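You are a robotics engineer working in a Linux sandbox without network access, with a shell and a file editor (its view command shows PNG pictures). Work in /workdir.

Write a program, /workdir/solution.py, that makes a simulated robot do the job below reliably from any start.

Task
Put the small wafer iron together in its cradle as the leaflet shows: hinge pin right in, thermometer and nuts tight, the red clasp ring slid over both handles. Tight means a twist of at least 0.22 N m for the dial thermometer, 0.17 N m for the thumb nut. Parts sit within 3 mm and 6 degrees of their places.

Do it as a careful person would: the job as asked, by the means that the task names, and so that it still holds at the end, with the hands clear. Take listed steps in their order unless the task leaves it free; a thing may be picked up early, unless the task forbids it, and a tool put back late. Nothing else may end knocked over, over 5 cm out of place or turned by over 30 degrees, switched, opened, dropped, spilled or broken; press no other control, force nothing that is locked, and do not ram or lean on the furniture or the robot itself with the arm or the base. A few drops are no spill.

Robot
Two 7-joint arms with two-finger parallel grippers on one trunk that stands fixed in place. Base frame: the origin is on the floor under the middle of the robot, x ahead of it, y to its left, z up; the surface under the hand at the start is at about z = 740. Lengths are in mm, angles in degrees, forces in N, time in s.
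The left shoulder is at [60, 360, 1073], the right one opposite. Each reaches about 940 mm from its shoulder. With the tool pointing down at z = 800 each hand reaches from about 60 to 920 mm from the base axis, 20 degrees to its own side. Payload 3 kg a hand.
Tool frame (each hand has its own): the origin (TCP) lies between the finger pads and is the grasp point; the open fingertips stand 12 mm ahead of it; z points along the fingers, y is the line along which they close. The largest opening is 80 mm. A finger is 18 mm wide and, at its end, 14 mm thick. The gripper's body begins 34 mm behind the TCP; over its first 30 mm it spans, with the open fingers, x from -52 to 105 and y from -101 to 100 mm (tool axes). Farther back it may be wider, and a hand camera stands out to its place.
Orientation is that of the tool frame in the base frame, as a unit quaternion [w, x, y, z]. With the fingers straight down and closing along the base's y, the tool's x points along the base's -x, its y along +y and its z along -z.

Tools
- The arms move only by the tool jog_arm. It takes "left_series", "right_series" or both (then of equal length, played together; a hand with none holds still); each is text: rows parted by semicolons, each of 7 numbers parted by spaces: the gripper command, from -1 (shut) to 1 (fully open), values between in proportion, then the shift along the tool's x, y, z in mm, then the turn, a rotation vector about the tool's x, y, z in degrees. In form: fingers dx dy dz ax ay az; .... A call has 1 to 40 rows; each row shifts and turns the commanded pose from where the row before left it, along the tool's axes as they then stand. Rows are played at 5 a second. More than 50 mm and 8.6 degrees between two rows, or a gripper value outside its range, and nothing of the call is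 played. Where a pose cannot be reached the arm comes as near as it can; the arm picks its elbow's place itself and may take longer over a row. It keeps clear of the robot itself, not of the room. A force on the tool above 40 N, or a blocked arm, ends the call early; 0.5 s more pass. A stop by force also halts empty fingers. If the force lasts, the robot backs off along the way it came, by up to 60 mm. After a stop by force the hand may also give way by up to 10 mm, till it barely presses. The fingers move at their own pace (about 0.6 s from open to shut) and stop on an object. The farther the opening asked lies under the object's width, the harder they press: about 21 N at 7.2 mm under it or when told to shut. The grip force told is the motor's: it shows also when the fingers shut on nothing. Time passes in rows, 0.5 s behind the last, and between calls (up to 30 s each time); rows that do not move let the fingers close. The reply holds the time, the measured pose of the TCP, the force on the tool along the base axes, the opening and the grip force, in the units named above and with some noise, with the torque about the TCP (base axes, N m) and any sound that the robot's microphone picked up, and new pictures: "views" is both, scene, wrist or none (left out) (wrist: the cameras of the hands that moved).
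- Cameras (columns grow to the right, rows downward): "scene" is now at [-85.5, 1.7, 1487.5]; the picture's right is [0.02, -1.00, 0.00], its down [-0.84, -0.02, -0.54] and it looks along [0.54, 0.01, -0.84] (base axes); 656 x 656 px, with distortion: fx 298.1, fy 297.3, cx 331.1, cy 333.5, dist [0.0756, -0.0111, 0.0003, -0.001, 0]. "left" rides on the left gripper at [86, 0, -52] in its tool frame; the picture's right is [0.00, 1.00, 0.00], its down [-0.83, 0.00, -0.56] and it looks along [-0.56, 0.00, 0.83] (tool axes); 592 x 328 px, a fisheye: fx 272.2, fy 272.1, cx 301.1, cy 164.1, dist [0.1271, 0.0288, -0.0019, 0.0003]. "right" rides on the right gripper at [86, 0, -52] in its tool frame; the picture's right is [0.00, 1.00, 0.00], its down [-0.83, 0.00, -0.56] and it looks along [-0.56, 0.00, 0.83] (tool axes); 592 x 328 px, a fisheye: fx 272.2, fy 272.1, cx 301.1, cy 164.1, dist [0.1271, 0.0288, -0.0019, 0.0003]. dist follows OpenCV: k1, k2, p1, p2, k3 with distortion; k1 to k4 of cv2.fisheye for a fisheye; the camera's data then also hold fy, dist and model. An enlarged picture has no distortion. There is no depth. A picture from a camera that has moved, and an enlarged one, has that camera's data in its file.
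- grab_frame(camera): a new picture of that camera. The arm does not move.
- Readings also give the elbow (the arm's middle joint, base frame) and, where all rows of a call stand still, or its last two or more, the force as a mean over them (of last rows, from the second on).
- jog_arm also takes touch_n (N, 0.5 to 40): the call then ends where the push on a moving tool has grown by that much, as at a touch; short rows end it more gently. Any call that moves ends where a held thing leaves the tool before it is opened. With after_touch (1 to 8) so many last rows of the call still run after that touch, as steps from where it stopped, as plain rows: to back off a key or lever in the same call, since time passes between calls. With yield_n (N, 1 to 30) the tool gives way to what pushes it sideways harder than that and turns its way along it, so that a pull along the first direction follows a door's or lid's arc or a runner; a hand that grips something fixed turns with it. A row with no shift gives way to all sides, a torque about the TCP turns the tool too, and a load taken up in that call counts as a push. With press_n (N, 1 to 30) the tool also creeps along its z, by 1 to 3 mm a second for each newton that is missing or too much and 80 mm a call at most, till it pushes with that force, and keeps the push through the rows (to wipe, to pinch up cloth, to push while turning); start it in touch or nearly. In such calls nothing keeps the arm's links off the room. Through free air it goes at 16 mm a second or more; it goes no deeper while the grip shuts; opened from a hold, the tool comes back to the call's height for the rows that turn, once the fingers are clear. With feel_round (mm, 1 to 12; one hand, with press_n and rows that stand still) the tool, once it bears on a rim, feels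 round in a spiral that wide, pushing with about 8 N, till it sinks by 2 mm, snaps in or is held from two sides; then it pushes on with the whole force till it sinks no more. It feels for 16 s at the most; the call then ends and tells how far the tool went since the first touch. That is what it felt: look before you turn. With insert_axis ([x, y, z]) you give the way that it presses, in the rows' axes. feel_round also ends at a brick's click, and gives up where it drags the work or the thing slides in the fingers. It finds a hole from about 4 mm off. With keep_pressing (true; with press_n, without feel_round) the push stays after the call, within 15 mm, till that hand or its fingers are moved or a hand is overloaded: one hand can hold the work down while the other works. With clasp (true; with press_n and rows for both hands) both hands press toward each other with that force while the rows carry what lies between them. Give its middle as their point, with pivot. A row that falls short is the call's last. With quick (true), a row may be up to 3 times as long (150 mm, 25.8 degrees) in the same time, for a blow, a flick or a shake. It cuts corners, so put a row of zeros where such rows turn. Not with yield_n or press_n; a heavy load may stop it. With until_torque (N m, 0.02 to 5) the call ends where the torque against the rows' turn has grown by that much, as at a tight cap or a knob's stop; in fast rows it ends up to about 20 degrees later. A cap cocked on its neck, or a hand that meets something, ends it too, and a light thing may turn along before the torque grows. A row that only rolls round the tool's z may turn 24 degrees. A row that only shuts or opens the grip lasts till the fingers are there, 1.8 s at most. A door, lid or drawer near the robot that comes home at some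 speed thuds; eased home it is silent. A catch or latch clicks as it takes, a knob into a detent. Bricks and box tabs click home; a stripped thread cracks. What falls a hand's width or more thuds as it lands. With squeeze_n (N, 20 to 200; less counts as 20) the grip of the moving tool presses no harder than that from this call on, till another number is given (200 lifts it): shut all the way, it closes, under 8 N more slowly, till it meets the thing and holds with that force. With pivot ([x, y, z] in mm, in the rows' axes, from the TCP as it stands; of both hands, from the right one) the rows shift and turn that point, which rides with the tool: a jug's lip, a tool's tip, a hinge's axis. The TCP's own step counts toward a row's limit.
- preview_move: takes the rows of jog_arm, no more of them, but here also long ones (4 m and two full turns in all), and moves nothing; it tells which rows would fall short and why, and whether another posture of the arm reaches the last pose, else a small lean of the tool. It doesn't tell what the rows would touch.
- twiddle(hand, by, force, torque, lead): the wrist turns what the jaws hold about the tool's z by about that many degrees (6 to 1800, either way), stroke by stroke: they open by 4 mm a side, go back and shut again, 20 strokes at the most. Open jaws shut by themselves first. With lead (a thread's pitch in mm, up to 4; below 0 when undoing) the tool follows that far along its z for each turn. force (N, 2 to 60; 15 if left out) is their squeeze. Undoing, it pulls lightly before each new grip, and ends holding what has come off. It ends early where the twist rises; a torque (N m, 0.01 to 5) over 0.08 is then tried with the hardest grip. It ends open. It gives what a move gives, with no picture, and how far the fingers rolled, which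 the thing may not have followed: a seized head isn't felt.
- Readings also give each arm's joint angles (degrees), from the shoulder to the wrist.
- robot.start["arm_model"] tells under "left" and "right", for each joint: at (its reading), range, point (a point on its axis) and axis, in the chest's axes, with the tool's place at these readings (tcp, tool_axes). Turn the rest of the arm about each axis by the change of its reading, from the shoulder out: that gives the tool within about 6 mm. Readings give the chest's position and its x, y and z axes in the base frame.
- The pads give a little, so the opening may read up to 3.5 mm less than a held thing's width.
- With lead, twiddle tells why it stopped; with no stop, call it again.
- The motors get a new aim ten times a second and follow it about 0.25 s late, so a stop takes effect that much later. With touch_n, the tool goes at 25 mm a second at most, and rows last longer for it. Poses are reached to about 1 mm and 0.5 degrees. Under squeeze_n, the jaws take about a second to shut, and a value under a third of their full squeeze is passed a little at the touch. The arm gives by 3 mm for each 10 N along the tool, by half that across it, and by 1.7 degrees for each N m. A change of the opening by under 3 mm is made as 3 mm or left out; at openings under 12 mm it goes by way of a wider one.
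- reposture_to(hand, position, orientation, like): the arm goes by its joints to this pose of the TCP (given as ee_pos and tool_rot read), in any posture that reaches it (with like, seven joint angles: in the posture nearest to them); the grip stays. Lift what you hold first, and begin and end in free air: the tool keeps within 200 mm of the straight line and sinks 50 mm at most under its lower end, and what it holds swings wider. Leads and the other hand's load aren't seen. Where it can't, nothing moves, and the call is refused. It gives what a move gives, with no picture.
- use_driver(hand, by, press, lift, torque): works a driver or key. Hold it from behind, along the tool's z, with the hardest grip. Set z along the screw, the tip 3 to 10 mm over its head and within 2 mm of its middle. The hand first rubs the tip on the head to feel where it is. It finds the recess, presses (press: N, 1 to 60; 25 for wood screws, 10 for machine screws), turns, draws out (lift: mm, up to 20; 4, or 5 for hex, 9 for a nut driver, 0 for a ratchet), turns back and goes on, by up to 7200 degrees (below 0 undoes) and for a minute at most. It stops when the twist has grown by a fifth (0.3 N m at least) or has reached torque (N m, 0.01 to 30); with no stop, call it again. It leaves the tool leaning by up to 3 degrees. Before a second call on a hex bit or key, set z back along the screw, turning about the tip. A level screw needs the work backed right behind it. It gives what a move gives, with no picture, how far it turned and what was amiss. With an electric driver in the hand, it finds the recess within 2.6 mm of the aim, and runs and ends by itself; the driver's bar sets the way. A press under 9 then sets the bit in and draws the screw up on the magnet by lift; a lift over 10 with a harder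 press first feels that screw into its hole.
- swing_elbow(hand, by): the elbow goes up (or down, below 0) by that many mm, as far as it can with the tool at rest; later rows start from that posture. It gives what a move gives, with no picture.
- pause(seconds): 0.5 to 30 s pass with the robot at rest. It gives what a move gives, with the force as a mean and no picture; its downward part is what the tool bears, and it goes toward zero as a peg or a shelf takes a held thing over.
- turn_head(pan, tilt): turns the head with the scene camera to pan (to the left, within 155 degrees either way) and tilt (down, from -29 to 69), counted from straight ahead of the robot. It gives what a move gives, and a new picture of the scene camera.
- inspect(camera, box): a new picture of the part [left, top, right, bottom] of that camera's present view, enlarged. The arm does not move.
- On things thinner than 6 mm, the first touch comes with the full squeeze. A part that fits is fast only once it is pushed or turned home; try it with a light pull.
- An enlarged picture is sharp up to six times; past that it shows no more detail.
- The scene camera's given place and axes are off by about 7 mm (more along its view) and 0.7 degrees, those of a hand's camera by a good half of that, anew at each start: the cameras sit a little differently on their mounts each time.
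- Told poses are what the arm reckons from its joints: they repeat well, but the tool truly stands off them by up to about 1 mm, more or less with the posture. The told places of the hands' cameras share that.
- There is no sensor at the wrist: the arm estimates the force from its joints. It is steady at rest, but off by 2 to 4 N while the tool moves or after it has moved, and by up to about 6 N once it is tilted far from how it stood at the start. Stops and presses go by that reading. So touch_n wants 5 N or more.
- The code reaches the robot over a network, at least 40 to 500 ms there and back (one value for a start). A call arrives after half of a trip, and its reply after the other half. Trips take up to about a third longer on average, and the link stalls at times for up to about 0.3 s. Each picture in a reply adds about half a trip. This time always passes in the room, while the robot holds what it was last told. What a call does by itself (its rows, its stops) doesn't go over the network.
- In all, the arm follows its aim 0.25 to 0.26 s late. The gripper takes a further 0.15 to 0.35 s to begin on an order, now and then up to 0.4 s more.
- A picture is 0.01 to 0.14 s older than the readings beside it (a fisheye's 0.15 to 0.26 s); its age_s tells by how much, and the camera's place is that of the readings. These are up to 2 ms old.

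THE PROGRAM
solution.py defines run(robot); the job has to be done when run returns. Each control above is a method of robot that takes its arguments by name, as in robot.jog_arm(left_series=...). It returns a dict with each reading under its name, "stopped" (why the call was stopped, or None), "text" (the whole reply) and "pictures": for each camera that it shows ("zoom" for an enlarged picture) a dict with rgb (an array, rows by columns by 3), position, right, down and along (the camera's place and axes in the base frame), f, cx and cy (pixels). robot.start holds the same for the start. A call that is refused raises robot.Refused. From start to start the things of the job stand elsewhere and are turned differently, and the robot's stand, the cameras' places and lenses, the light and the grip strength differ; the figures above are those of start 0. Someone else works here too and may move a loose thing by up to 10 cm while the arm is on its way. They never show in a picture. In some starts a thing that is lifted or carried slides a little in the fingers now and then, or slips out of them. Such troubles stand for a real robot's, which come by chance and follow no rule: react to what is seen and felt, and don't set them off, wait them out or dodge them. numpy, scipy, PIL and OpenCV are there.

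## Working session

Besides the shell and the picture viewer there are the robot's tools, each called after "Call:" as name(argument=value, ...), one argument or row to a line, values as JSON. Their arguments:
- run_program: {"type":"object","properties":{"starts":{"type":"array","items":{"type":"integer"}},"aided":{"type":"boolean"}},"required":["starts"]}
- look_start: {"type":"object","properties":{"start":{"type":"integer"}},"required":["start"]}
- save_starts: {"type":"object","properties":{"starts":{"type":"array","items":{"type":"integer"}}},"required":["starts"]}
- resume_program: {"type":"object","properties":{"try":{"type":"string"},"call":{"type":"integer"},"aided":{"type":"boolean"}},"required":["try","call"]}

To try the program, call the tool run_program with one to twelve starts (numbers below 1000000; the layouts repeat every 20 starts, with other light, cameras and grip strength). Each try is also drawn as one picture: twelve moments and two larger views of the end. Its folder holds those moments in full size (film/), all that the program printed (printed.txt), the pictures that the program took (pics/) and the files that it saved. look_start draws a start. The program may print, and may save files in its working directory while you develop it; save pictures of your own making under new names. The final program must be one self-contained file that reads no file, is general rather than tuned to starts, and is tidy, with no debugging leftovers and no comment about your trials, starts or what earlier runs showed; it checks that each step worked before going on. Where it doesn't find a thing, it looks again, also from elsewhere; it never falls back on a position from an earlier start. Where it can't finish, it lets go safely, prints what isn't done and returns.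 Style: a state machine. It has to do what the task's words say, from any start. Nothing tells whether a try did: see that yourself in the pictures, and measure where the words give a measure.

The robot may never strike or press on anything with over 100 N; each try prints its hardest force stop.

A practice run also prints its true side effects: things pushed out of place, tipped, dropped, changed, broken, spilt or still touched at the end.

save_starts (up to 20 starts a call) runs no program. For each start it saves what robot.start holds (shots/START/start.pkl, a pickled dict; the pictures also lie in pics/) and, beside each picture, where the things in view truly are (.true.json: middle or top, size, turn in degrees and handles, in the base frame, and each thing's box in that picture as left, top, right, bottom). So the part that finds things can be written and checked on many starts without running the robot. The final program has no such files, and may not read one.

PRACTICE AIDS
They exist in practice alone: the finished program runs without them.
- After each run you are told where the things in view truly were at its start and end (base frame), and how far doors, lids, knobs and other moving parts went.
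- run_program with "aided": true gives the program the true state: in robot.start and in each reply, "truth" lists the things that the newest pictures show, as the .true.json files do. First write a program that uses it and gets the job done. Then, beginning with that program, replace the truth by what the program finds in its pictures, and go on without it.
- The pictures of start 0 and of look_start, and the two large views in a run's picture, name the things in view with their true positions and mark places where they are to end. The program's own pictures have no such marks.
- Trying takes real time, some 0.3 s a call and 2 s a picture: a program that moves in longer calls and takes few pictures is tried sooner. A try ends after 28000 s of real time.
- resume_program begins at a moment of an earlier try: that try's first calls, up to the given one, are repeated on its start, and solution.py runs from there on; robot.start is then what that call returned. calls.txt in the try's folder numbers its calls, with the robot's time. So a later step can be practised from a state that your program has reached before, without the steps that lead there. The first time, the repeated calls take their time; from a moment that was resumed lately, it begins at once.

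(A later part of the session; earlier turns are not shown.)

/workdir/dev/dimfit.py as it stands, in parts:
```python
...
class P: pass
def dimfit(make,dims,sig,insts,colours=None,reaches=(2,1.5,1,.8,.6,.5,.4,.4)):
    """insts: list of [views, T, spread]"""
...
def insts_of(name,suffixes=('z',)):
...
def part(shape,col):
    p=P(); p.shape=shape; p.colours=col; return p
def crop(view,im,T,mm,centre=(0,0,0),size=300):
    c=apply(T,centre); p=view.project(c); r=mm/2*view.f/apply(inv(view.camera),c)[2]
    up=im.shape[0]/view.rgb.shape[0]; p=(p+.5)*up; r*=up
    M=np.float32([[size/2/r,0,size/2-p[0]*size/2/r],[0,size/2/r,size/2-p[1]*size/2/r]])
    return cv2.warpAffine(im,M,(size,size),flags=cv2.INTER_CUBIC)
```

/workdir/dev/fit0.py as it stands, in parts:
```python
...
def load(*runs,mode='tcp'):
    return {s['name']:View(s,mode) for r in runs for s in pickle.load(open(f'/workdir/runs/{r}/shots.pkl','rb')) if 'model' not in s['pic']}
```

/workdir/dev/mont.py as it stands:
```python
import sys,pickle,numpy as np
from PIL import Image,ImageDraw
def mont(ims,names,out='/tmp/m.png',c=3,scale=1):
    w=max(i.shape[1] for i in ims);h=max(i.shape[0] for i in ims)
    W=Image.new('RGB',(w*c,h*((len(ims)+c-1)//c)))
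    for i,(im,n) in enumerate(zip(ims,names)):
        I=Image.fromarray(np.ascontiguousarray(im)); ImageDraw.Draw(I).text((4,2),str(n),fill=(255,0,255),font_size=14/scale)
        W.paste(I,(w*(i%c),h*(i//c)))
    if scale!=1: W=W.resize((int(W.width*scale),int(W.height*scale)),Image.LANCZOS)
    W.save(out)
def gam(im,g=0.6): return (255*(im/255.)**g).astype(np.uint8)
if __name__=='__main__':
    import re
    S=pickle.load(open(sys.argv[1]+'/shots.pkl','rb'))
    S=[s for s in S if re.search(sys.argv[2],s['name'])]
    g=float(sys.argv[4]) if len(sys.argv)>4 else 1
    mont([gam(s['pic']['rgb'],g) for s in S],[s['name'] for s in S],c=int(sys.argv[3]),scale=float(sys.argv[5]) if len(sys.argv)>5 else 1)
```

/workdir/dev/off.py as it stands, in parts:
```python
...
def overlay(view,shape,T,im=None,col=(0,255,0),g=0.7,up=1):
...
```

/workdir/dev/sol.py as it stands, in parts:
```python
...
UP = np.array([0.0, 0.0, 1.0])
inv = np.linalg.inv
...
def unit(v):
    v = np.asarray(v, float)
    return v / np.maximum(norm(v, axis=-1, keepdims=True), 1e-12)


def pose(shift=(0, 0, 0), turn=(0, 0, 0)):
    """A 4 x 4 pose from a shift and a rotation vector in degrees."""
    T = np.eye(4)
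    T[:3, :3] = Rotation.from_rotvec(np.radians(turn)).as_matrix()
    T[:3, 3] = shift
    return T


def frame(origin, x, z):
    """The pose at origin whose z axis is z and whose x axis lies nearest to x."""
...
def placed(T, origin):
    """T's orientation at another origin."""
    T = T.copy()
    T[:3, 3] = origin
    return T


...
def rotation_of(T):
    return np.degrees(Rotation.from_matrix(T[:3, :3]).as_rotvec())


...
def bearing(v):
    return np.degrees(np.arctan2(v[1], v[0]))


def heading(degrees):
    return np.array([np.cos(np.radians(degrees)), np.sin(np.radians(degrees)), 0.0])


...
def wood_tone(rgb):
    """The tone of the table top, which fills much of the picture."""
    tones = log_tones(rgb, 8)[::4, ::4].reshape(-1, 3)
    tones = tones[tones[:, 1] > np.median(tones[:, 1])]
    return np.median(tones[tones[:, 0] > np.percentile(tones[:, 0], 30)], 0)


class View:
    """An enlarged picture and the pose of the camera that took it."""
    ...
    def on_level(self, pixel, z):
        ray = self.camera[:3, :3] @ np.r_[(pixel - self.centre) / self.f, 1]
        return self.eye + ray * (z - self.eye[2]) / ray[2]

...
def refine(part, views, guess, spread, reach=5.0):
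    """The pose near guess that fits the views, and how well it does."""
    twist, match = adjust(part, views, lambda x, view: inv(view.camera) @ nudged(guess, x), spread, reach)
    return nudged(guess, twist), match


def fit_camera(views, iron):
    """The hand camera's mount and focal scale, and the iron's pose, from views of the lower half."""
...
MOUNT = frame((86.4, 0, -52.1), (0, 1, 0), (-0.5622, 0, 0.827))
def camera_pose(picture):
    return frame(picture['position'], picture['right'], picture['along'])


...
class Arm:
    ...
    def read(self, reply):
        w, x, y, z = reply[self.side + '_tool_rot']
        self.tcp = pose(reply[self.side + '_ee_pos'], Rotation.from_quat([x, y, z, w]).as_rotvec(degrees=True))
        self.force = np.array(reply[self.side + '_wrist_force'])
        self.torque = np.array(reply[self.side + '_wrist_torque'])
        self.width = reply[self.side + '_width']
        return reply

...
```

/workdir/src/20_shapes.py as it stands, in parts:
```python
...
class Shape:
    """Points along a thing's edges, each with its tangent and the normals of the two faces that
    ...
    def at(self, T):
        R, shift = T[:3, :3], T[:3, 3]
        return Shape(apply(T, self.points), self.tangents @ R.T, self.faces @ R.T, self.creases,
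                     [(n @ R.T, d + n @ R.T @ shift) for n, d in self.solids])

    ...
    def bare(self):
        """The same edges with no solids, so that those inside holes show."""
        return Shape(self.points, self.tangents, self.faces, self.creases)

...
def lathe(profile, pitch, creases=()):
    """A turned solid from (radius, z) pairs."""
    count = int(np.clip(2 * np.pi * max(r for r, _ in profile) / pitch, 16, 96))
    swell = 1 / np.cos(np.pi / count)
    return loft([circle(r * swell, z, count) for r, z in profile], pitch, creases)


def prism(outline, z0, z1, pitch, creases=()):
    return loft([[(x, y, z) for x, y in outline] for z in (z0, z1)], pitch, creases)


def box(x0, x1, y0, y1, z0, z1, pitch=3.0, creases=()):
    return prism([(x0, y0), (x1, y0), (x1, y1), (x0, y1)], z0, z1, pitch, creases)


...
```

View /tmp/m.png

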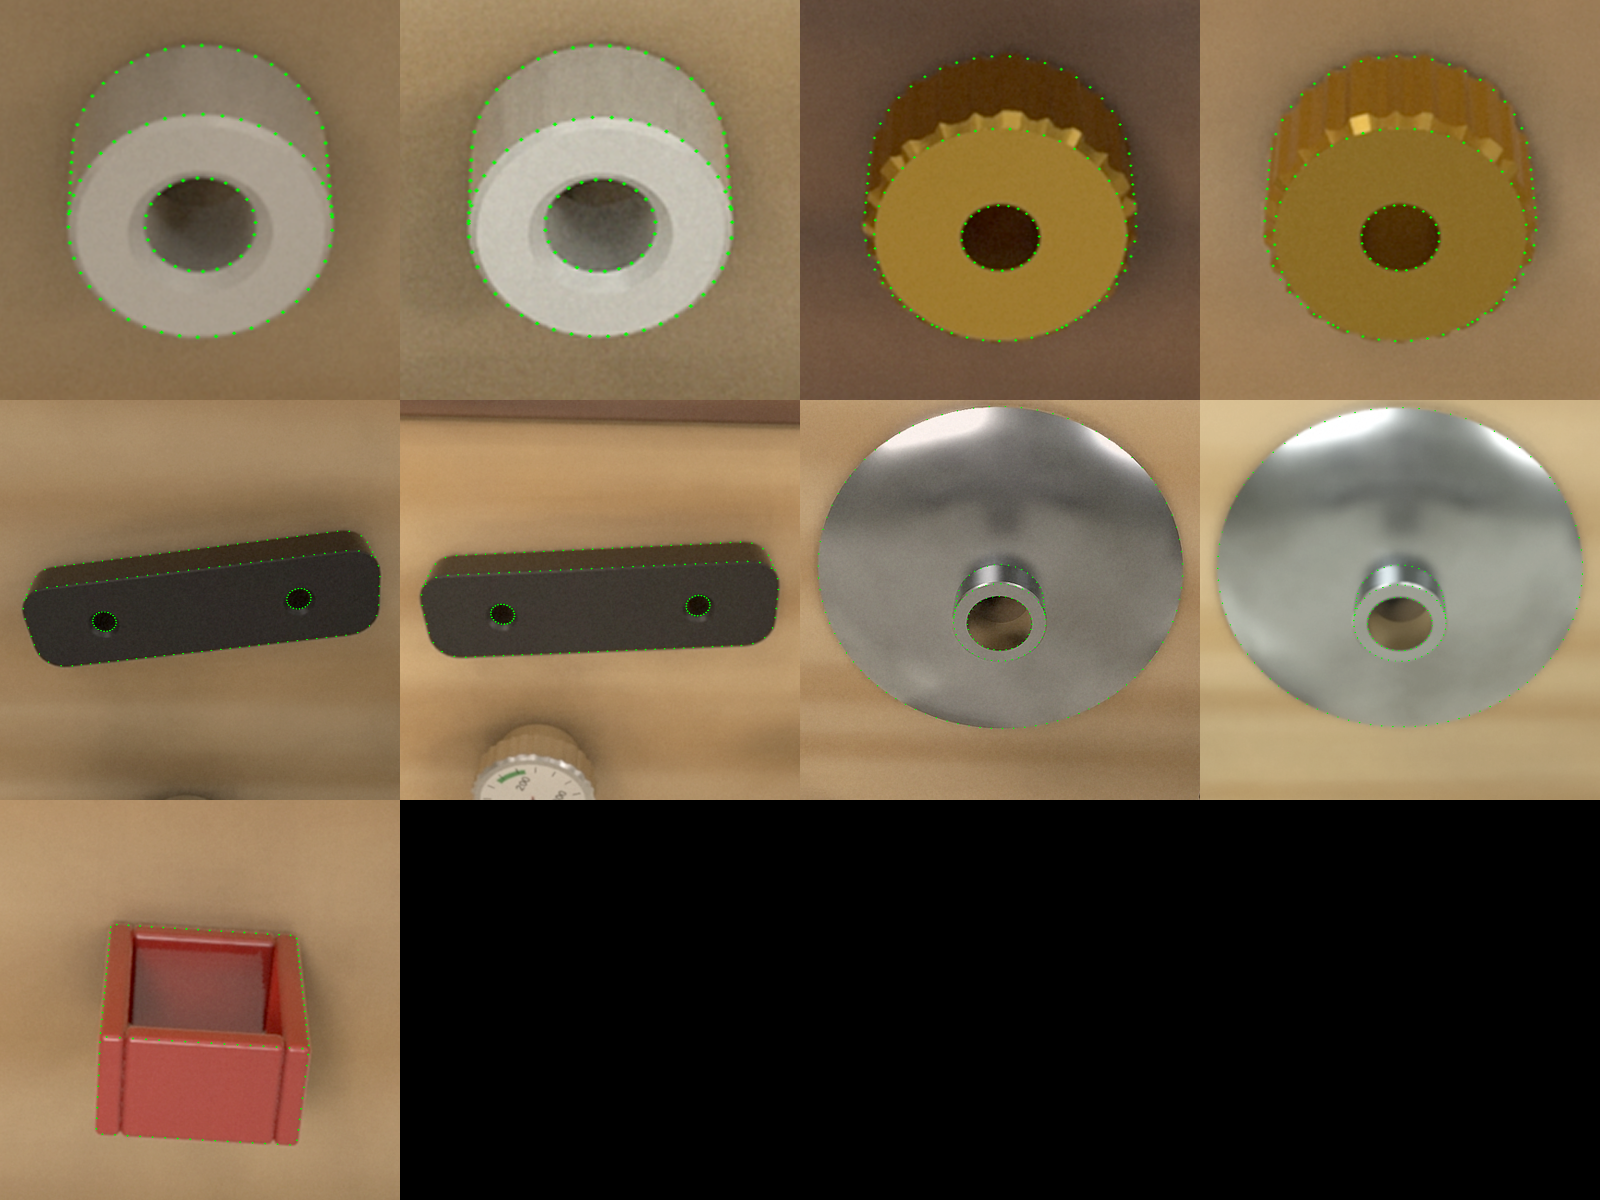

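```bash
cd /workdir/dev; cat > f2.py <<'E'
from dimfit import *
ims=[]
def best(S,col,V,Ts,sp,r=6):
    return max((refine(part(S,col),V,T,sp,r) for T in Ts),key=lambda a:a[1])
def ring(d):
    s=box(-d.L,d.L,-d.W,-d.w,-d.H,d.H,1.5,creases=[0,1])+box(-d.L,d.L,d.w,d.W,-d.H,d.H,1.5,creases=[0,1])
    return s
def ring(d):
    # axis along z
    s=box(-d.H,d.H,-d.W,d.W,-d.L,d.L,1.5,creases=[0,1]).bare()
    for sg in (1,-1):
        c=np.array([(-d.h,-d.w),(d.h,-d.w),(d.h,d.w),(-d.h,d.w)]); P=[];Tn=[]
        for a,b in zip(c,np.roll(c,-1,0)):
            for f in (np.arange(12)+.5)/12: P.append([*(a+f*(b-a)),sg*d.L]); Tn.append(unit([*(b-a),0]))
        s+=Shape(np.array(P),np.array(Tn),np.tile(sg*UP,(48,2,1)),np.ones(48,bool))
    return s
d=dict(L=6.7,W=11.7,H=13.25,w=9,h=10.7); S=ring(type('D',(),d)); I=[]
for s,t,V in insts_of('clasp ring'):
    print(s,t)
    if t['tilt'] not in(0,90): continue
    z0,z1=t['foot_top_z']; c=(*t['centre'][:2],(z0+z1)/2)
    Ts=[pose(c,(0,0,y))@pose(turn=(0,90*(t['tilt']==0),0)) for y in range(0,180,15)]
    T,m=best(S,'red',V,Ts,[5,5,.3,0,0,10]); print(m); I.append([V,T,np.array([5,5,.3,0,0,3])])
S,Ts=dimfit(ring,d,{},I)
for (V,_,_),T in zip(I,Ts): ims.append(crop(V[0],overlay(V[0],S,T,up=2),T,50,(0,0,0),400))
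def pin(d):
    return lathe([(d.R-d.c,0),(d.R,d.c),(d.R,d.H-d.c),(d.R-d.c,d.H)],1.5)+lathe([(d.r,d.H),(d.r,d.z),(d.t,d.L)],1.5)
d=dict(R=7.5,c=.8,H=18,r=2.5,z=65,t=1,L=70); S=pin(type('D',(),d)); I=[]
for s,t,V in insts_of('hinge pin'):
    c=np.array([*t['centre'][:2],755.5])
    Ts=[frame(c-35*heading(y),UP,heading(y)) for y in range(-30,31,10)]
    T,m=best(S,'brass pale',V,Ts,[5,5,.3,1,1,10]); print(s,t['yaw'],bearing(T[:3,2]),m); I.append([V,T,np.array([5,5,.3,.3,.3,3])])
S,Ts=dimfit(pin,d,{},I)
for (V,_,_),T in list(zip(I,Ts))[:2]: ims.append(crop(V[0],overlay(V[0],S,T,up=2),T,80,(0,0,33),400))
mont(ims,['']*len(ims),c=4,scale=1)
print([ (s,len(V)) for s,t,V in insts_of('upper baking plate',('',))])
E
python3 f2.py; cat g3.py | head -40
```

```text
22 {'name': 'clasp ring', 'centre': [431.0, -516.0, 754.0], 'size': [14.0, 24.0, 27.0], 'yaw': 176.0, 'tilt': 0, 'foot_top_z': [740.0, 767.0]}
0.97070103964596
31 {'name': 'clasp ring', 'centre': [458.0, -428.0, 747.0], 'size': [14.0, 24.0, 27.0], 'yaw': 167.0, 'tilt': 90, 'foot_top_z': [740.0, 754.0]}
0.919517917352114
L=6.63(0.06) W=11.68(0.04) H=13.30(0.06) w=8.87(0.05) h=10.83(0.08)
22 -88.0 1.674696728718197 0.8430956032634846
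28 -92.0 -0.9446661639872089 0.8461759748836831
31 -92.0 -1.0861822771114056 0.829205220681578
34 -89.0 0.9812956802081217 0.8473181321122795
35 -88.0 1.6510525706646797 0.8708536958333911
R=7.85(0.03) c=0.96(0.16) H=17.83(0.21) r=2.44(0.02) z=65.84(0.32) t=1.01(0.17) L=69.87(0.25)
[(22, 1), (26, 1), (31, 1), (34, 1), (35, 1)]
from fit0 import *
from mont import mont
import sys,functools
V=load('003_start0','004_start0')
C=pickle.load(open('lower.pkl','rb'))
def tongue(a,b,c,w,w2): return [(a,-w),(b,-w),(c,-w2),(c,w2),(b,w),(a,w)]
def D(d): return type('D',(),dict(d))
@functools.lru_cache(4)
def plate(d):
    d=D(d)
    s=lathe([(d.R,d.H0),(d.R,d.H)],96)
    s+=prism(rect(-d.hx,-66,-d.kw,d.kw),d.tz0,d.tz1,along=[10,1,10,1])
    s+=(lathe([(d.kr-1,-d.kw),(d.kr,1-d.kw),(d.kr,d.kw-1),(d.kr-1,d.kw)],32,up=[0,8,0])+mark(d.hr,d.kw)+mark(d.hr,-d.kw,sign=-1)).at([-d.hx,0,d.hz],turn([90,0,0]))
    s+=prism(rect(69,d.b1,-d.bw,d.bw),d.bz0,d.bz1,along=[40,4,40,1])
    s+=prism(tongue(230,d.e0,d.e1,d.ew,d.ew2),d.ez0,d.bz1,along=[12,4,6,4,12,1])
    s+=lathe([(d.pr,d.H),(d.pr,d.pz-d.pc),(d.pr-d.pc,d.pz)],creases=(0,1))
    s+=lathe([(3,d.pz),(3,d.sz-1.5),(1.8,d.sz)],24)
    for x in(d.s0,d.s1): s+=lathe([(d.sr,d.bz1),(d.sr,d.uz-1.5),(1.8,d.uz)],24,up=[12,1]).at([x,0,0])
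    return s
@functools.lru_cache(4)
def cover(d):
    d=D(d); return lathe([(d.R,0),(d.R,d.H)],96)+lathe([(d.hr,d.H),(d.hr,d.hz)],creases=(1,))+mark(d.ir,d.hz)
@functools.lru_cache(4)
def nut(d):
    d=D(d); return lathe([(d.R,0),(d.R,d.H-1),(d.R2,d.H)],creases=(2,))+mark(d.ir,d.H)
@functools.lru_cache(4)
def spacer(d):
    d=D(d); return lathe([(d.R,0),(d.R,d.H)],creases=(1,))+mark(d.ir,d.H)+mark(d.jr,d.H-d.ic)
@functools.lru_cache(4)
def therm(d):
    d=D(d); return lathe([(d.nr,0),(d.nr,d.z0)])+lathe([(d.R,d.z0),(d.R,d.H-1),(d.R2,d.H)])+mark(d.ir,d.H,48)
@functools.lru_cache(4)
def grip(d):
    d=D(d); return prism(rrect(-d.L,d.L,-d.W,d.W,d.r),0,d.H,along=[1,1,1,1,6,1,1,1,1,30]*2)+mark(d.ir,d.H).at([d.s,0,0])+mark(d.ir,d.H).at([-d.s,0,0])
@functools.lru_cache(4)
def pin(d):
    d=D(d); return (lathe([(d.R-1,0),(d.R,1),(d.R,d.H-1),(d.R-1,d.H)],up=[1,10,1])+lathe([(d.r,d.H),(d.r,d.t),(d.r2,d.L)],24,up=[20,4])).at([-35,0,7.5],turn([0,90,0]))
@functools.lru_cache(4)
def ring(d):
    d=D(d); s=None
```

View /tmp/m.png

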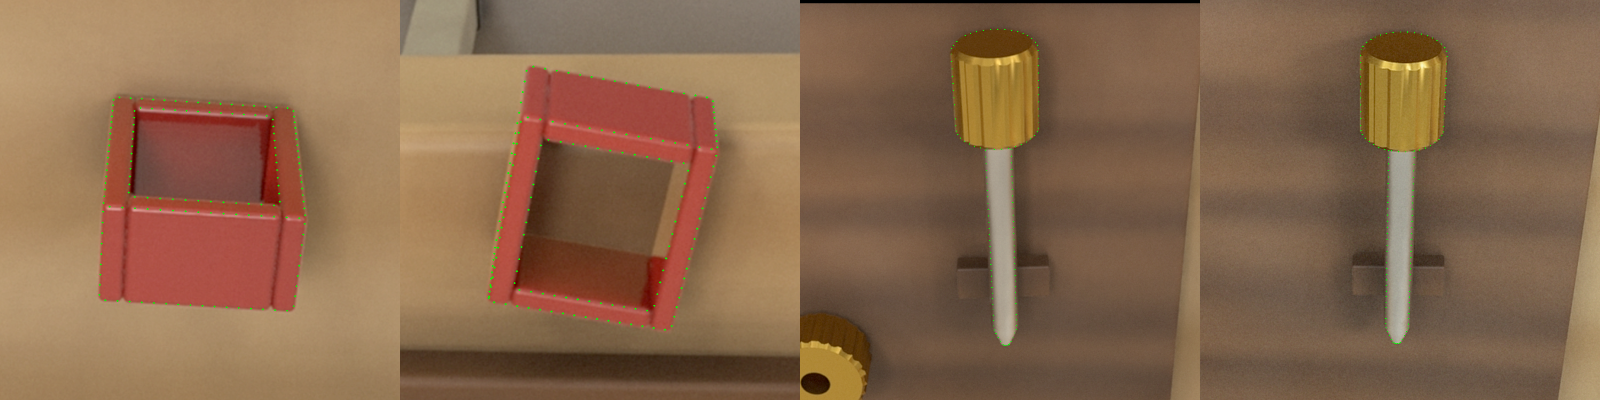

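```bash
cd /workdir/dev; cat > f3.py <<'E'
from dimfit import *
S0={}
for r in('003_start0','004_start0','005_start0','006_start0'):
    sh=pickle.load(open(f'/workdir/runs/{r}/shots.pkl','rb'))
    print(r,[(s['name'],s['hand'][0]) for s in sh if s['name'].endswith('z')])
    for s in sh: S0[r[:3]+s['name']]=s
E
python3 f3.py
```

```text
003_start0 [('iron0z', 'l'), ('iron1z', 'l'), ('iron2z', 'l'), ('iron3z', 'l'), ('iron4z', 'l'), ('iron5z', 'l'), ('iron6z', 'l'), ('iron7z', 'l'), ('iron8z', 'l'), ('iron9z', 'l')]
004_start0 [('pl0z', 'l'), ('post0z', 'l'), ('post1z', 'l'), ('kn0z', 'l'), ('kn1z', 'l'), ('st0z', 'l'), ('st1z', 'l'), ('cov0z', 'l'), ('cov1z', 'l'), ('pin0z', 'r'), ('pin1z', 'r'), ('nut0z', 'r'), ('nut1z', 'r'), ('sp0z', 'r'), ('sp1z', 'r'), ('end0z', 'r'), ('end1z', 'r'), ('end2z', 'r'), ('th0z', 'r'), ('th1z', 'r'), ('gr0z', 'r'), ('gr1z', 'r'), ('ring0z', 'r'), ('ring1z', 'r')]
005_start0 [('az', 'l'), ('bz', 'l'), ('cz', 'l'), ('scz', 's')]
006_start0 [('pl0z', 'l'), ('pl1z', 'l'), ('pl2z', 'l'), ('pl3z', 'l'), ('pl4z', 'l'), ('pin0z', 'r'), ('pin1z', 'r'), ('pin2z', 'r'), ('pin3z', 'r'), ('pin4z', 'r')]
```

```bash
cd /workdir/dev; cat > f3.py <<'E'
from dimfit import *
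S0={}
for r in('003_start0','004_start0','005_start0','006_start0'):
    for s in pickle.load(open(f'/workdir/runs/{r}/shots.pkl','rb')): S0[r[:3]+s['name']]=s
wood=wood_tone(S0['003iron0z']['pic']['rgb'])
def V0(n,m=MOUNT,f=1):
    s=S0[n]; tool=placed(camera_pose(s['pic'])@inv(MOUNT),s['pos']); return View(s['pic'],tool@m,wood,tool,f)
m,f,I,match=fit_camera([V0(f'003iron{i}z') for i in range(10)],pose((592,76,764),(0,0,-90))); print(match,f,I[:3,3])
def plate(d):
    s=lathe([(d.R,d.H0),(d.R,d.H-d.c),(d.R-d.c,d.H)],4.5)
    s+=box(-94,-66,-d.kw,d.kw,d.tz0,d.tz1,2.5)
    s+=(lathe([(d.kr-1,-d.kw),(d.kr,1-d.kw),(d.kr,d.kw-1),(d.kr-1,d.kw)],2)).at(pose((-d.hx,0,d.hz),(90,0,0)))
    s+=box(69,d.b1,-d.bw,d.bw,d.bz0,d.bz1,4,creases=[1])
    s+=prism([(230,-d.ew),(259,-d.ew),(d.e1,-d.ew2),(d.e1,d.ew2),(259,d.ew),(230,d.ew)],d.ez0,d.bz1,2.5,creases=[1])
    s+=lathe([(d.pr,d.H),(d.pr,d.pz-d.pc),(d.pr-d.pc,d.pz)],2,creases=(0,1))
    s+=lathe([(d.tr,d.pz),(d.tr,d.sz-1.5),(1.8,d.sz)],1.5)
    for x in(d.s0,d.s1): s+=lathe([(d.sr,d.bz1),(d.sr,d.uz-1.5),(1.8,d.uz)],1.5).at(pose((x,0,0)))
    return s
d=dict(R=71.5,H0=1.5,H=12.3,c=1,kw=12.8,tz0=4,tz1=12,kr=8,hx=94,hz=9,b1=234.3,bw=11,bz0=8,bz1=12.5,ew=7.7,ew2=5.2,e1=265.6,ez0=8,pr=11,pz=33.5,pc=2,tr=3,sz=46.5,s0=145,s1=205,sr=3,uz=51)
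S=plate(type('D',(),d))
V=[V0('004'+n+'z',m,f) for n in 'pl0 post0 post1 kn0 kn1 st0 st1'.split()]
import json
t=[t for t in json.load(open('/workdir/shots/0/pics/000_scene.true.json')) if t['name']=='upper baking plate'][0] if 0 else None
c=V[1].on_level(V[1].centre,770); st=V[5].on_level(V[5].centre,770)
T,mm=max((refine(part(S,'black pale'),V,pose((*c[:2],740),(0,0,bearing(st-c)+k)),[20,20,.3,.3,.3,5],15) for k in(-3,0,3)),key=lambda a:a[1]); print(mm,T[:3,3],rotation_of(T))
II=[[V,T,np.array([3,3,.3,.2,.2,1])]]
for s,t,W in insts_of('upper baking plate',('',)):
    T2,mm=refine(part(S,'black pale'),W,pose((*t['centre'][:2],740),(0,0,t['yaw']))@pose((-81.5,0,0)),[5,5,.3,.2,.2,2],8); print(s,mm)
    II.append([W,T2,np.array([3,3,.3,.2,.2,1])])
S,Ts=dimfit(plate,d,dict(hx=.1,c=.3),II)
print([rotation_of(T) for T in Ts])
mont([overlay(v,S,Ts[0],g=.5) for v in V[1:]],['']*6,c=3)
E
python3 f3.py
```

```text
0.8047240827512689 0.9939406067483477 [591.42  75.6  764.21]
0.03285223491405759 [360.89 180.9  740.03] [ 0.01 -0.01 85.54]
22 0.634989389652601
26 0.6129957293440786
31 0.666482127043211
34 0.61025507332444
35 0.661942138415287
R=71.21(0.07) H0=0.73(0.26) H=12.31(0.20) c=2.04(0.15) kw=12.13(0.07) tz0=4.79(0.28) tz1=11.55(0.23) kr=7.92(0.08) hx=93.91(0.08) hz=8.13(0.19) b1=234.74(0.18) bw=11.34(0.03) bz0=10.79(0.20) bz1=10.87(0.19) ew=8.33(0.05) ew2=5.46(0.13) e1=265.68(0.18) ez0=10.90(0.22) pr=11.11(0.03) pz=33.29(0.24) pc=2.13(0.19) tr=2.25(0.05) sz=44.92(0.22) s0=145.25(0.09) s1=205.58(0.12) sr=2.29(0.02) uz=49.33(0.21)
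[array([ 0.03, -0.08, 84.86]), array([  0.07,   0.18, -93.32]), array([ -0.4 ,  -0.27, -91.53]), array([ 0.1 ,  0.14, 99.73]), array([ 0.36, -0.05, 92.94]), array([  -0.22,    0.12, -105.34])]
```

View /tmp/m.png

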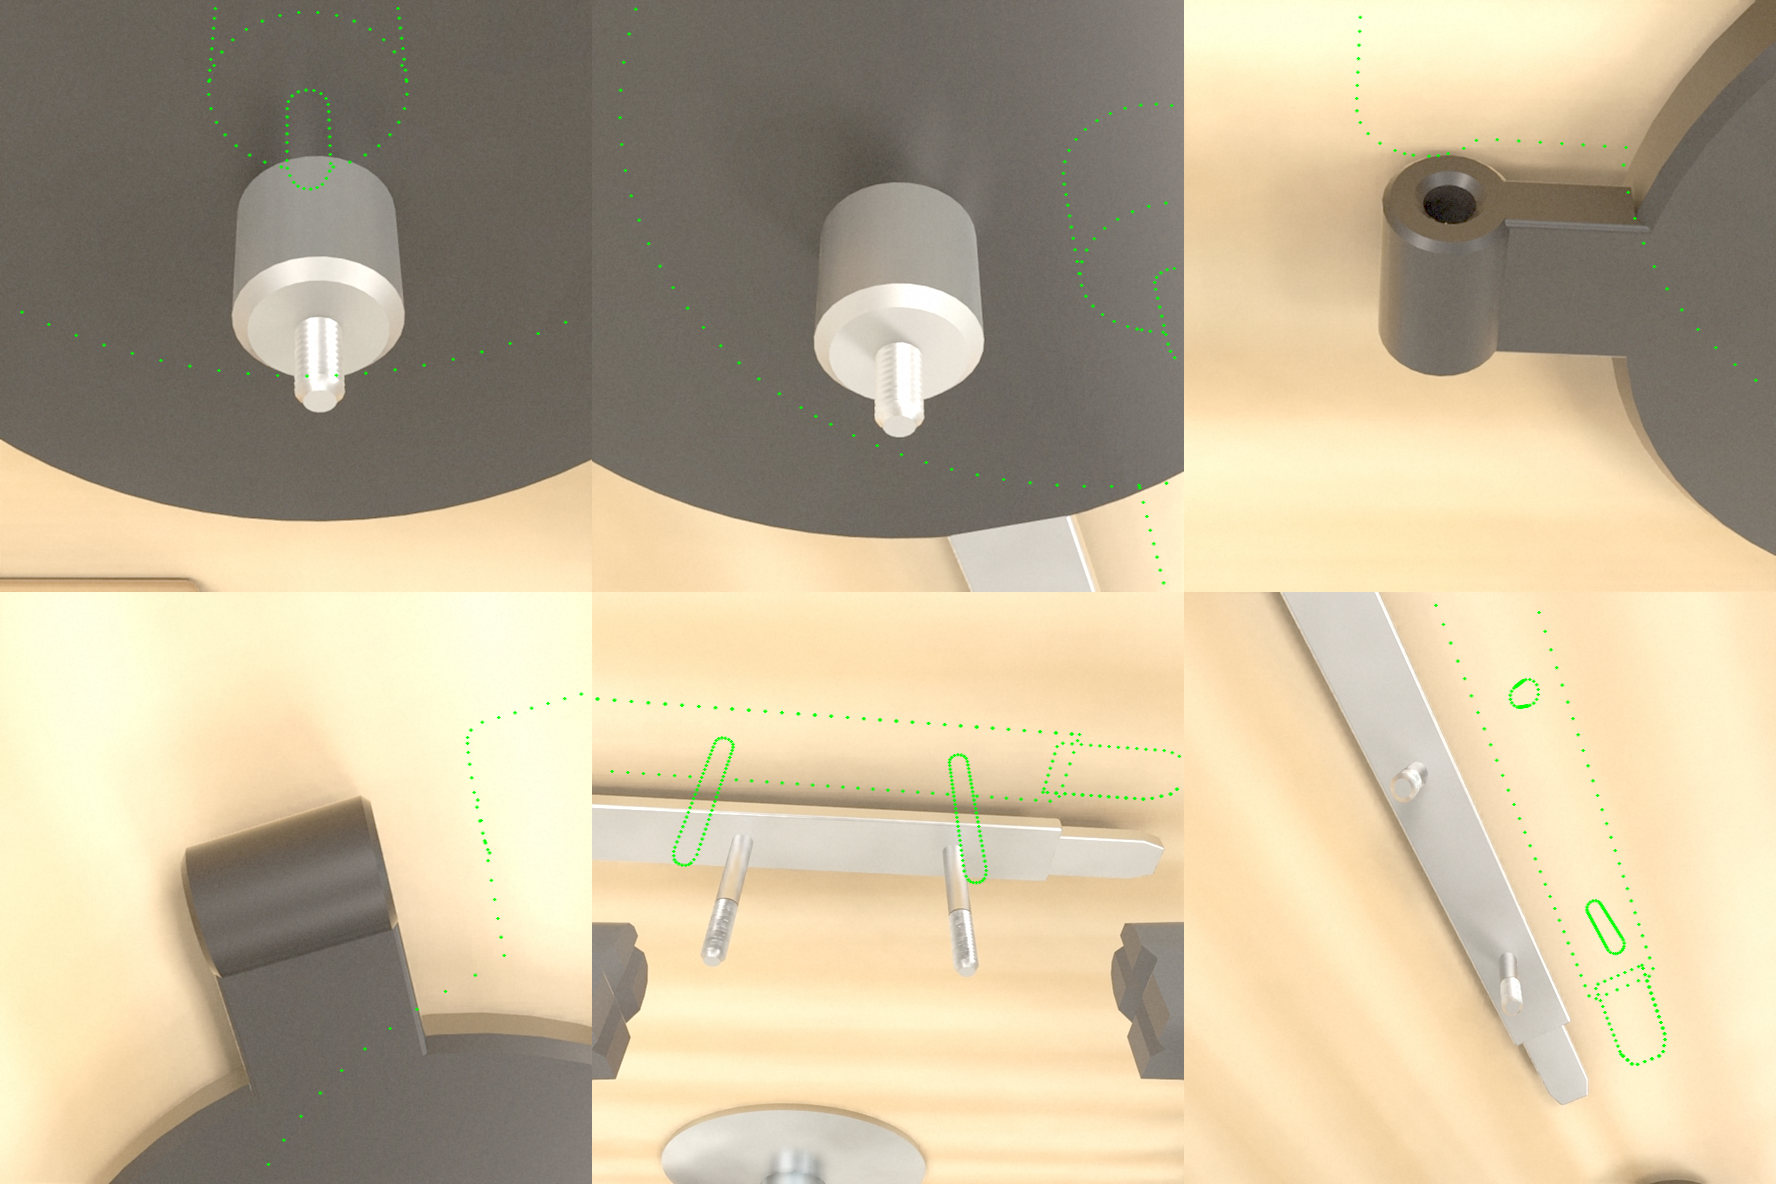

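```bash
cd /workdir/dev; sed -i 's/c=V\[1\].on_level(V\[1\].centre,770); st=V\[5\].on_level(V\[5\].centre,770)/c=V[1].on_level(np.array([320,400]),786); st=V[5].on_level(np.array([966-592,968-592]),790)/' f3.py; sed -i 's/^for s,t,W in insts_of/for s,t,W in [] and insts_of/' f3.py; python3 f3.py
```

```text
0.8047240827512689 0.9939406067483477 [591.42  75.6  764.21]
0.6282176326567233 [397.   181.6  739.79] [ 0.08  0.06 86.01]
R=70.90(0.08) H0=0.86(0.38) H=12.76(0.25) c=1.26(0.20) kw=12.15(0.05) tz0=5.57(0.28) tz1=12.54(0.26) kr=7.68(0.09) hx=93.99(0.08) hz=8.07(0.25) b1=234.11(0.21) bw=10.98(0.03) bz0=8.45(0.25) bz1=12.26(0.25) ew=7.95(0.05) ew2=5.05(0.22) e1=265.06(0.16) ez0=8.21(0.29) pr=11.21(0.04) pz=33.71(0.28) pc=2.11(0.21) tr=2.56(0.08) sz=44.98(0.26) s0=144.66(0.06) s1=204.14(0.06) sr=2.82(0.03) uz=50.75(0.25)
[array([-0.02, -0.19, 86.  ])]
```

View /tmp/m.png

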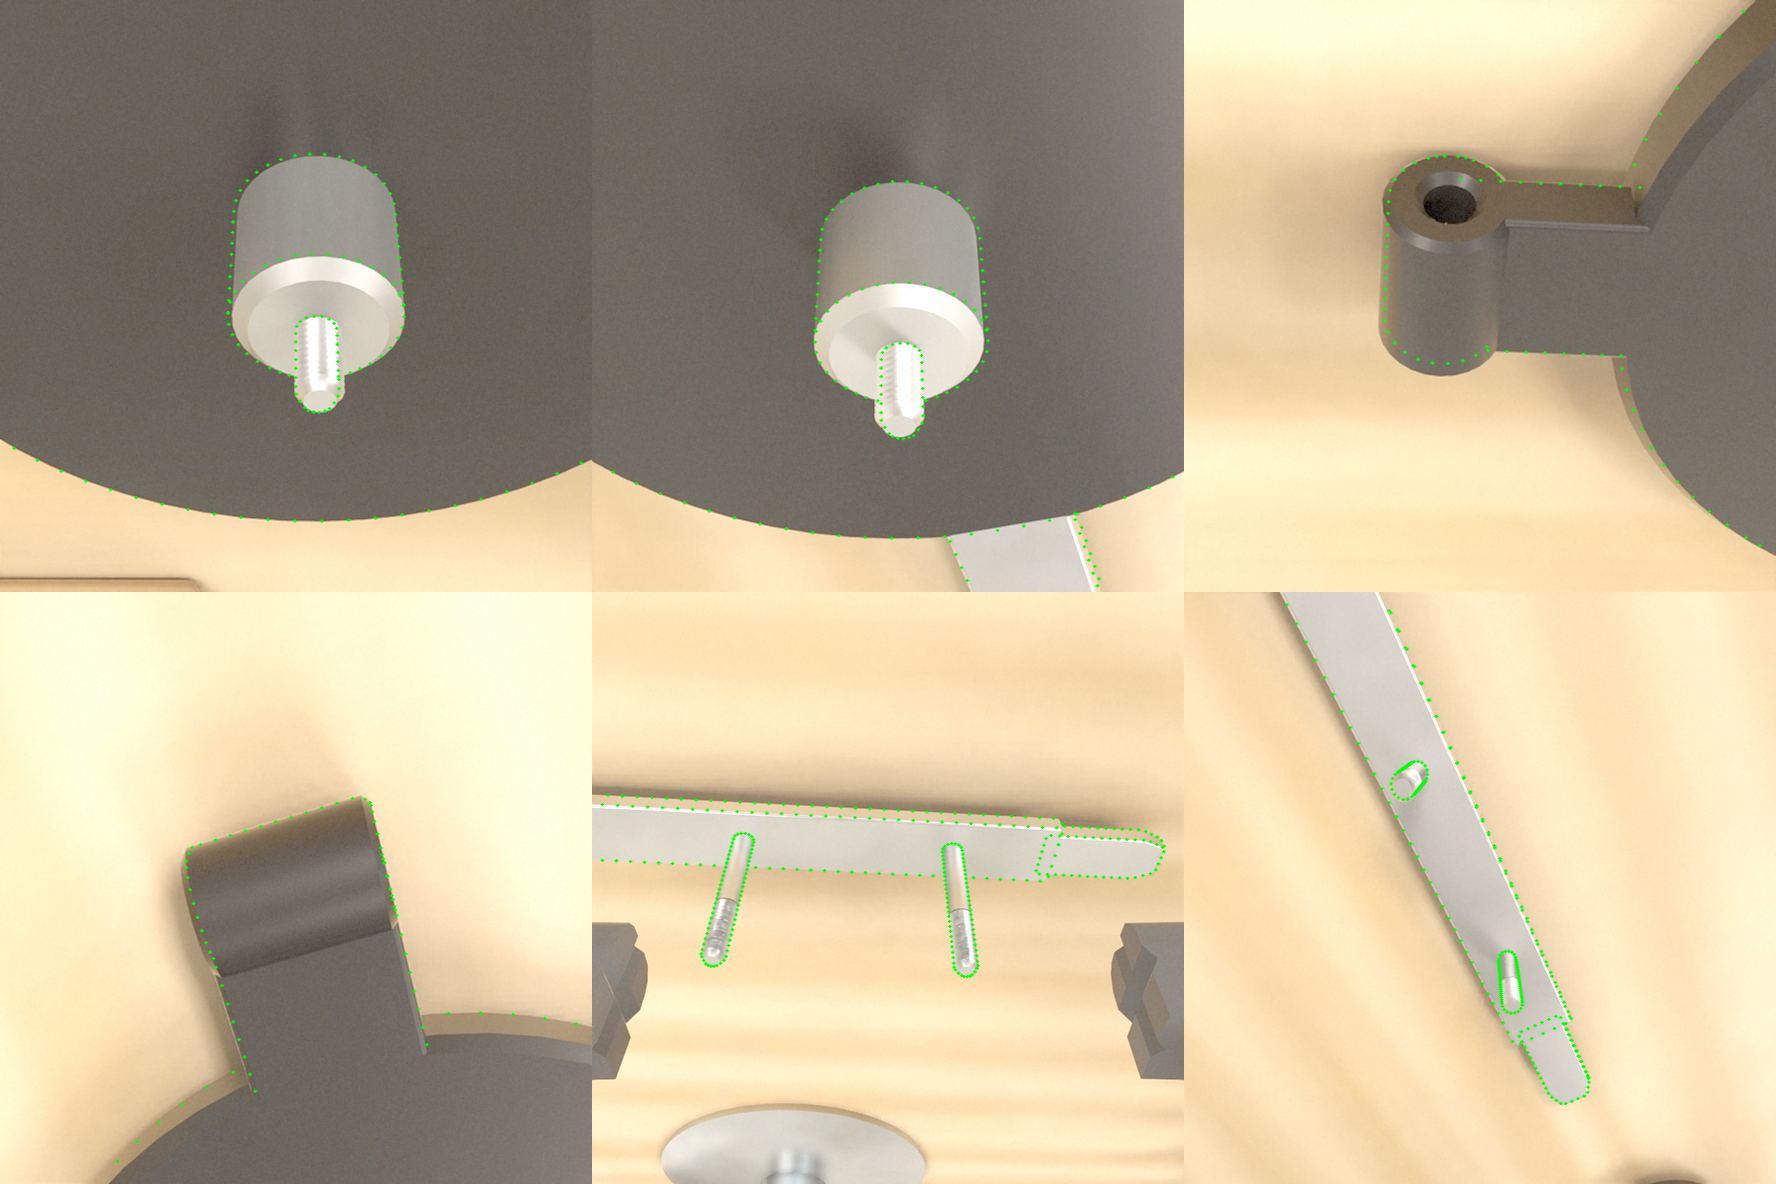

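```bash
cd /workdir/dev; python3 - <<'E'
s=open('f3.py').read()
s=s.replace("box(-94,-66,-d.kw,d.kw,","box(-87,-66,-d.aw,d.aw,").replace("kw=12.8,","kw=13.4,aw=12.3,").replace("hz=9,","hz=8.5,")
s=s.replace("II=[[V,T,np.array([3,3,.3,.2,.2,1])]]","II=[[[v],T,np.array([.5,.5,.4,.1,.1,.15])] for v in V]").replace("[] and insts_of","insts_of")
s=s.replace("overlay(v,S,Ts[0],g=.5) for v in V[1:]","overlay(v,S,T_,g=.8) for v,T_ in zip(V[1:],Ts[1:])").replace("['']*6,c=3","['']*6,c=3,scale=.8")
s=s.replace("dict(hx=.1,c=.3)","dict(hx=.1,c=.3,bz0=.2,ez0=.2,tr=0,sr=0)")
open('f3.py','w').write(s)
E
python3 f3.py
```

```text
0.8047240827512689 0.9939406067483477 [591.42  75.6  764.21]
0.6224957984694115 [397.01 181.54 739.86] [ 0.06  0.09 86.01]
22 0.6384292633643067
26 0.6125813851095138
31 0.6708219650349335
34 0.610785855340879
35 0.6655404483823191
R=71.47(0.06) H0=-0.30(0.22) H=11.28(0.15) c=2.16(0.13) kw=12.15(0.05) aw=11.94(0.11) tz0=3.57(0.25) tz1=11.08(0.24) kr=7.99(0.08) hx=93.94(0.08) hz=7.29(0.17) b1=235.93(0.17) bw=11.28(0.02) bz0=8.91(0.12) bz1=9.12(0.12) ew=8.29(0.04) ew2=5.80(0.10) e1=267.21(0.17) ez0=8.48(0.14) pr=11.13(0.02) pz=33.45(0.21) pc=3.26(0.17) sz=43.55(0.15) s0=145.22(0.08) s1=205.81(0.11) uz=47.97(0.14)
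[array([ 0.19,  0.07, 85.97]), array([ 0.01,  0.04, 86.01]), array([ 0.1 ,  0.02, 85.98]), array([ 0.02,  0.11, 86.03]), array([ 0.05,  0.1 , 86.  ]), array([ 0.2 ,  0.03, 85.92]), array([ 0.06, -0.  , 86.06]), array([  0.17,   0.26, -93.15]), array([ -0.14,   0.02, -91.26]), array([ 0.02,  0.11, 99.6 ]), array([ 0.3 , -0.05, 92.82]), array([  -0.08,    0.18, -105.17])]
```

View /tmp/m.png

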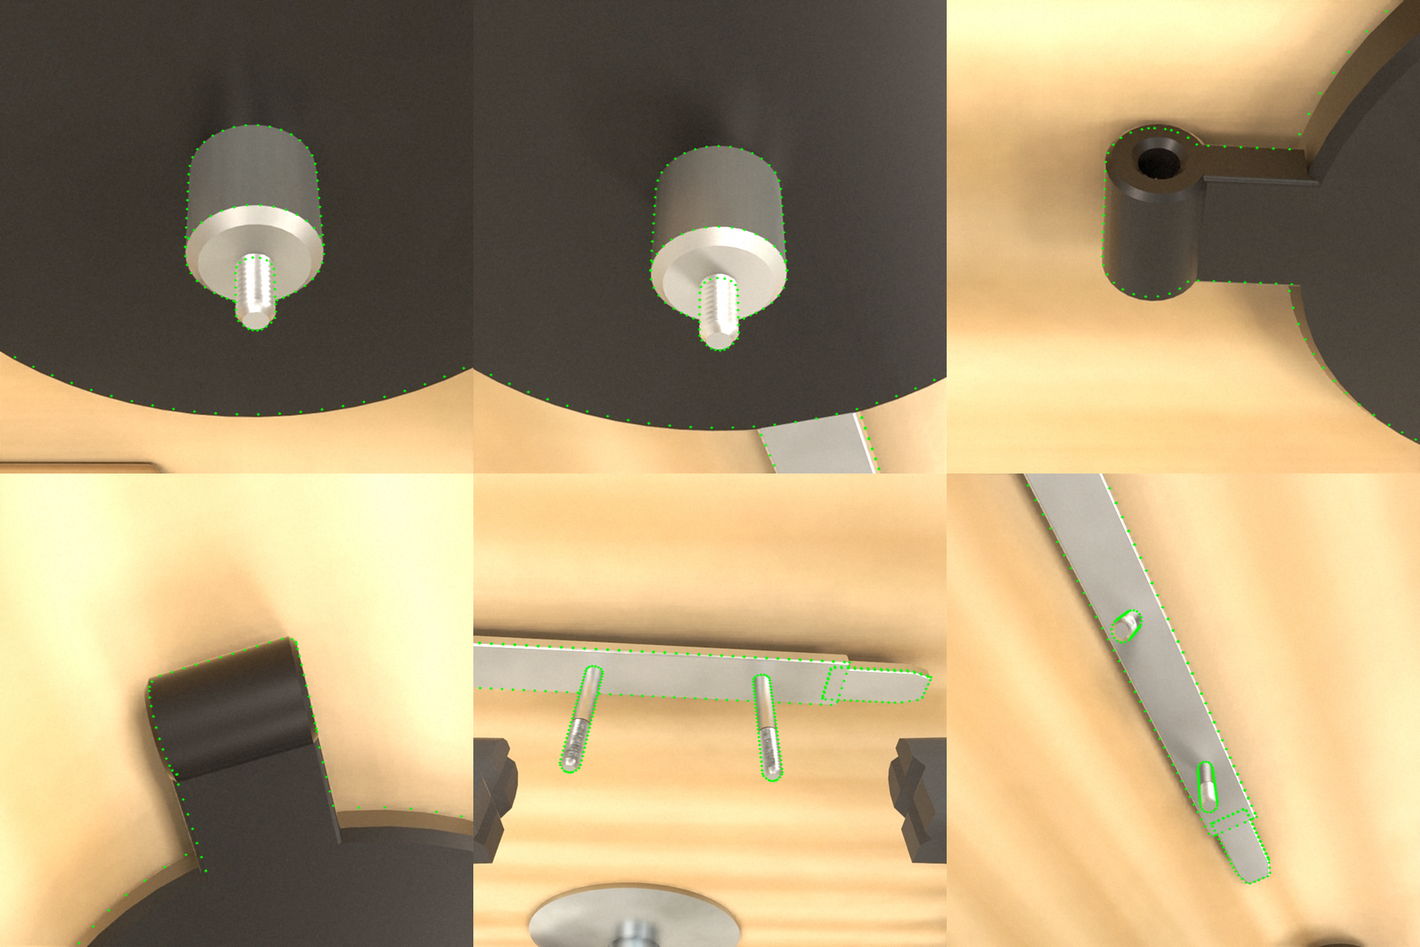

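```bash
cd /workdir; ls runs/005_start0 runs/005_start0/film runs/006_start0/film | head -50; cat runs/006_start0/calls.txt | head -30
```

```text
runs/005_start0:
calls.txt
film
film.png
pics
printed.txt
shots.pkl
solution.py

runs/005_start0/film:
00_0s.png
01_7s.png
02_7s.png
03_14s.png
04_14s.png
05_23s.png
06_23s.png
07_31s.png
08_31s.png
09_34s.png
10_34s.png
11_34s.png

runs/006_start0/film:
00_0s.png
01_14s.png
02_31s.png
03_43s.png
04_56s.png
05_67s.png
06_83s.png
07_98s.png
08_114s.png
09_130s.png
10_147s.png
11_162s.png
1 2.1 s jog_arm
2 4.9 s jog_arm
3 7.0 s jog_arm
4 8.8 s pause
5 10.6 s jog_arm
6 10.8 s grab_frame
7 11.2 s inspect
8 13.5 s jog_arm
9 15.3 s pause
10 15.5 s grab_frame
11 15.9 s inspect
12 18.4 s jog_arm
13 23.4 s jog_arm
14 28.1 s jog_arm
15 30.8 s jog_arm
16 32.6 s pause
17 33.8 s pause
18 35.4 s jog_arm
19 36.6 s jog_arm
20 37.7 s jog_arm
21 41.4 s jog_arm
22 43.1 s pause
23 44.5 s jog_arm
24 46.0 s jog_arm
25 49.7 s jog_arm
26 50.7 s jog_arm
27 50.9 s grab_frame
28 51.3 s inspect
29 52.4 s jog_arm
30 52.6 s grab_frame
```

View /workdir/start0/pics/000_scene.png

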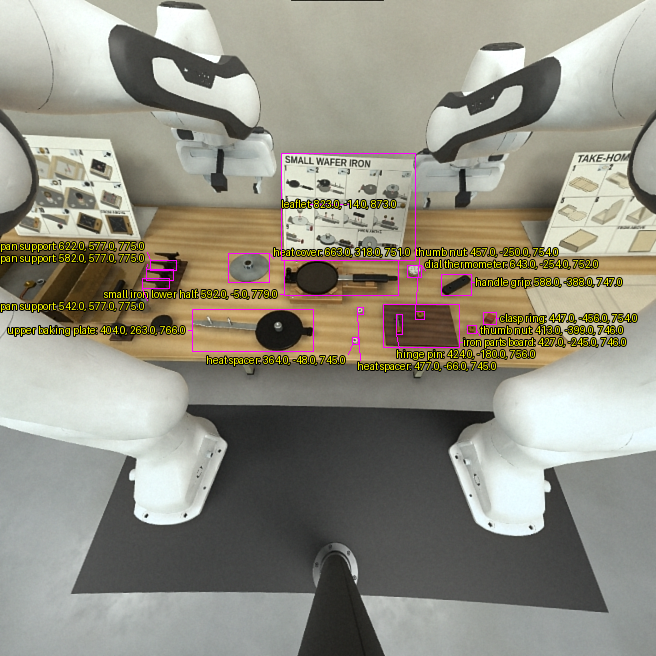

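```bash
cd /workdir; python3 -c "
import sys; sys.path.insert(0,'dev')
from mont import *
import glob
fs=['runs/005_start0/film/03_14s.png','runs/005_start0/film/07_31s.png','runs/006_start0/film/09_130s.png','runs/006_start0/film/11_162s.png']
ims=[np.array(Image.open(f).convert('RGB')) for f in fs]; print([i.shape for i in ims]); mont(ims,fs,c=2)"
```

```text
[(400, 640, 3), (400, 640, 3), (400, 640, 3), (400, 640, 3)]
```

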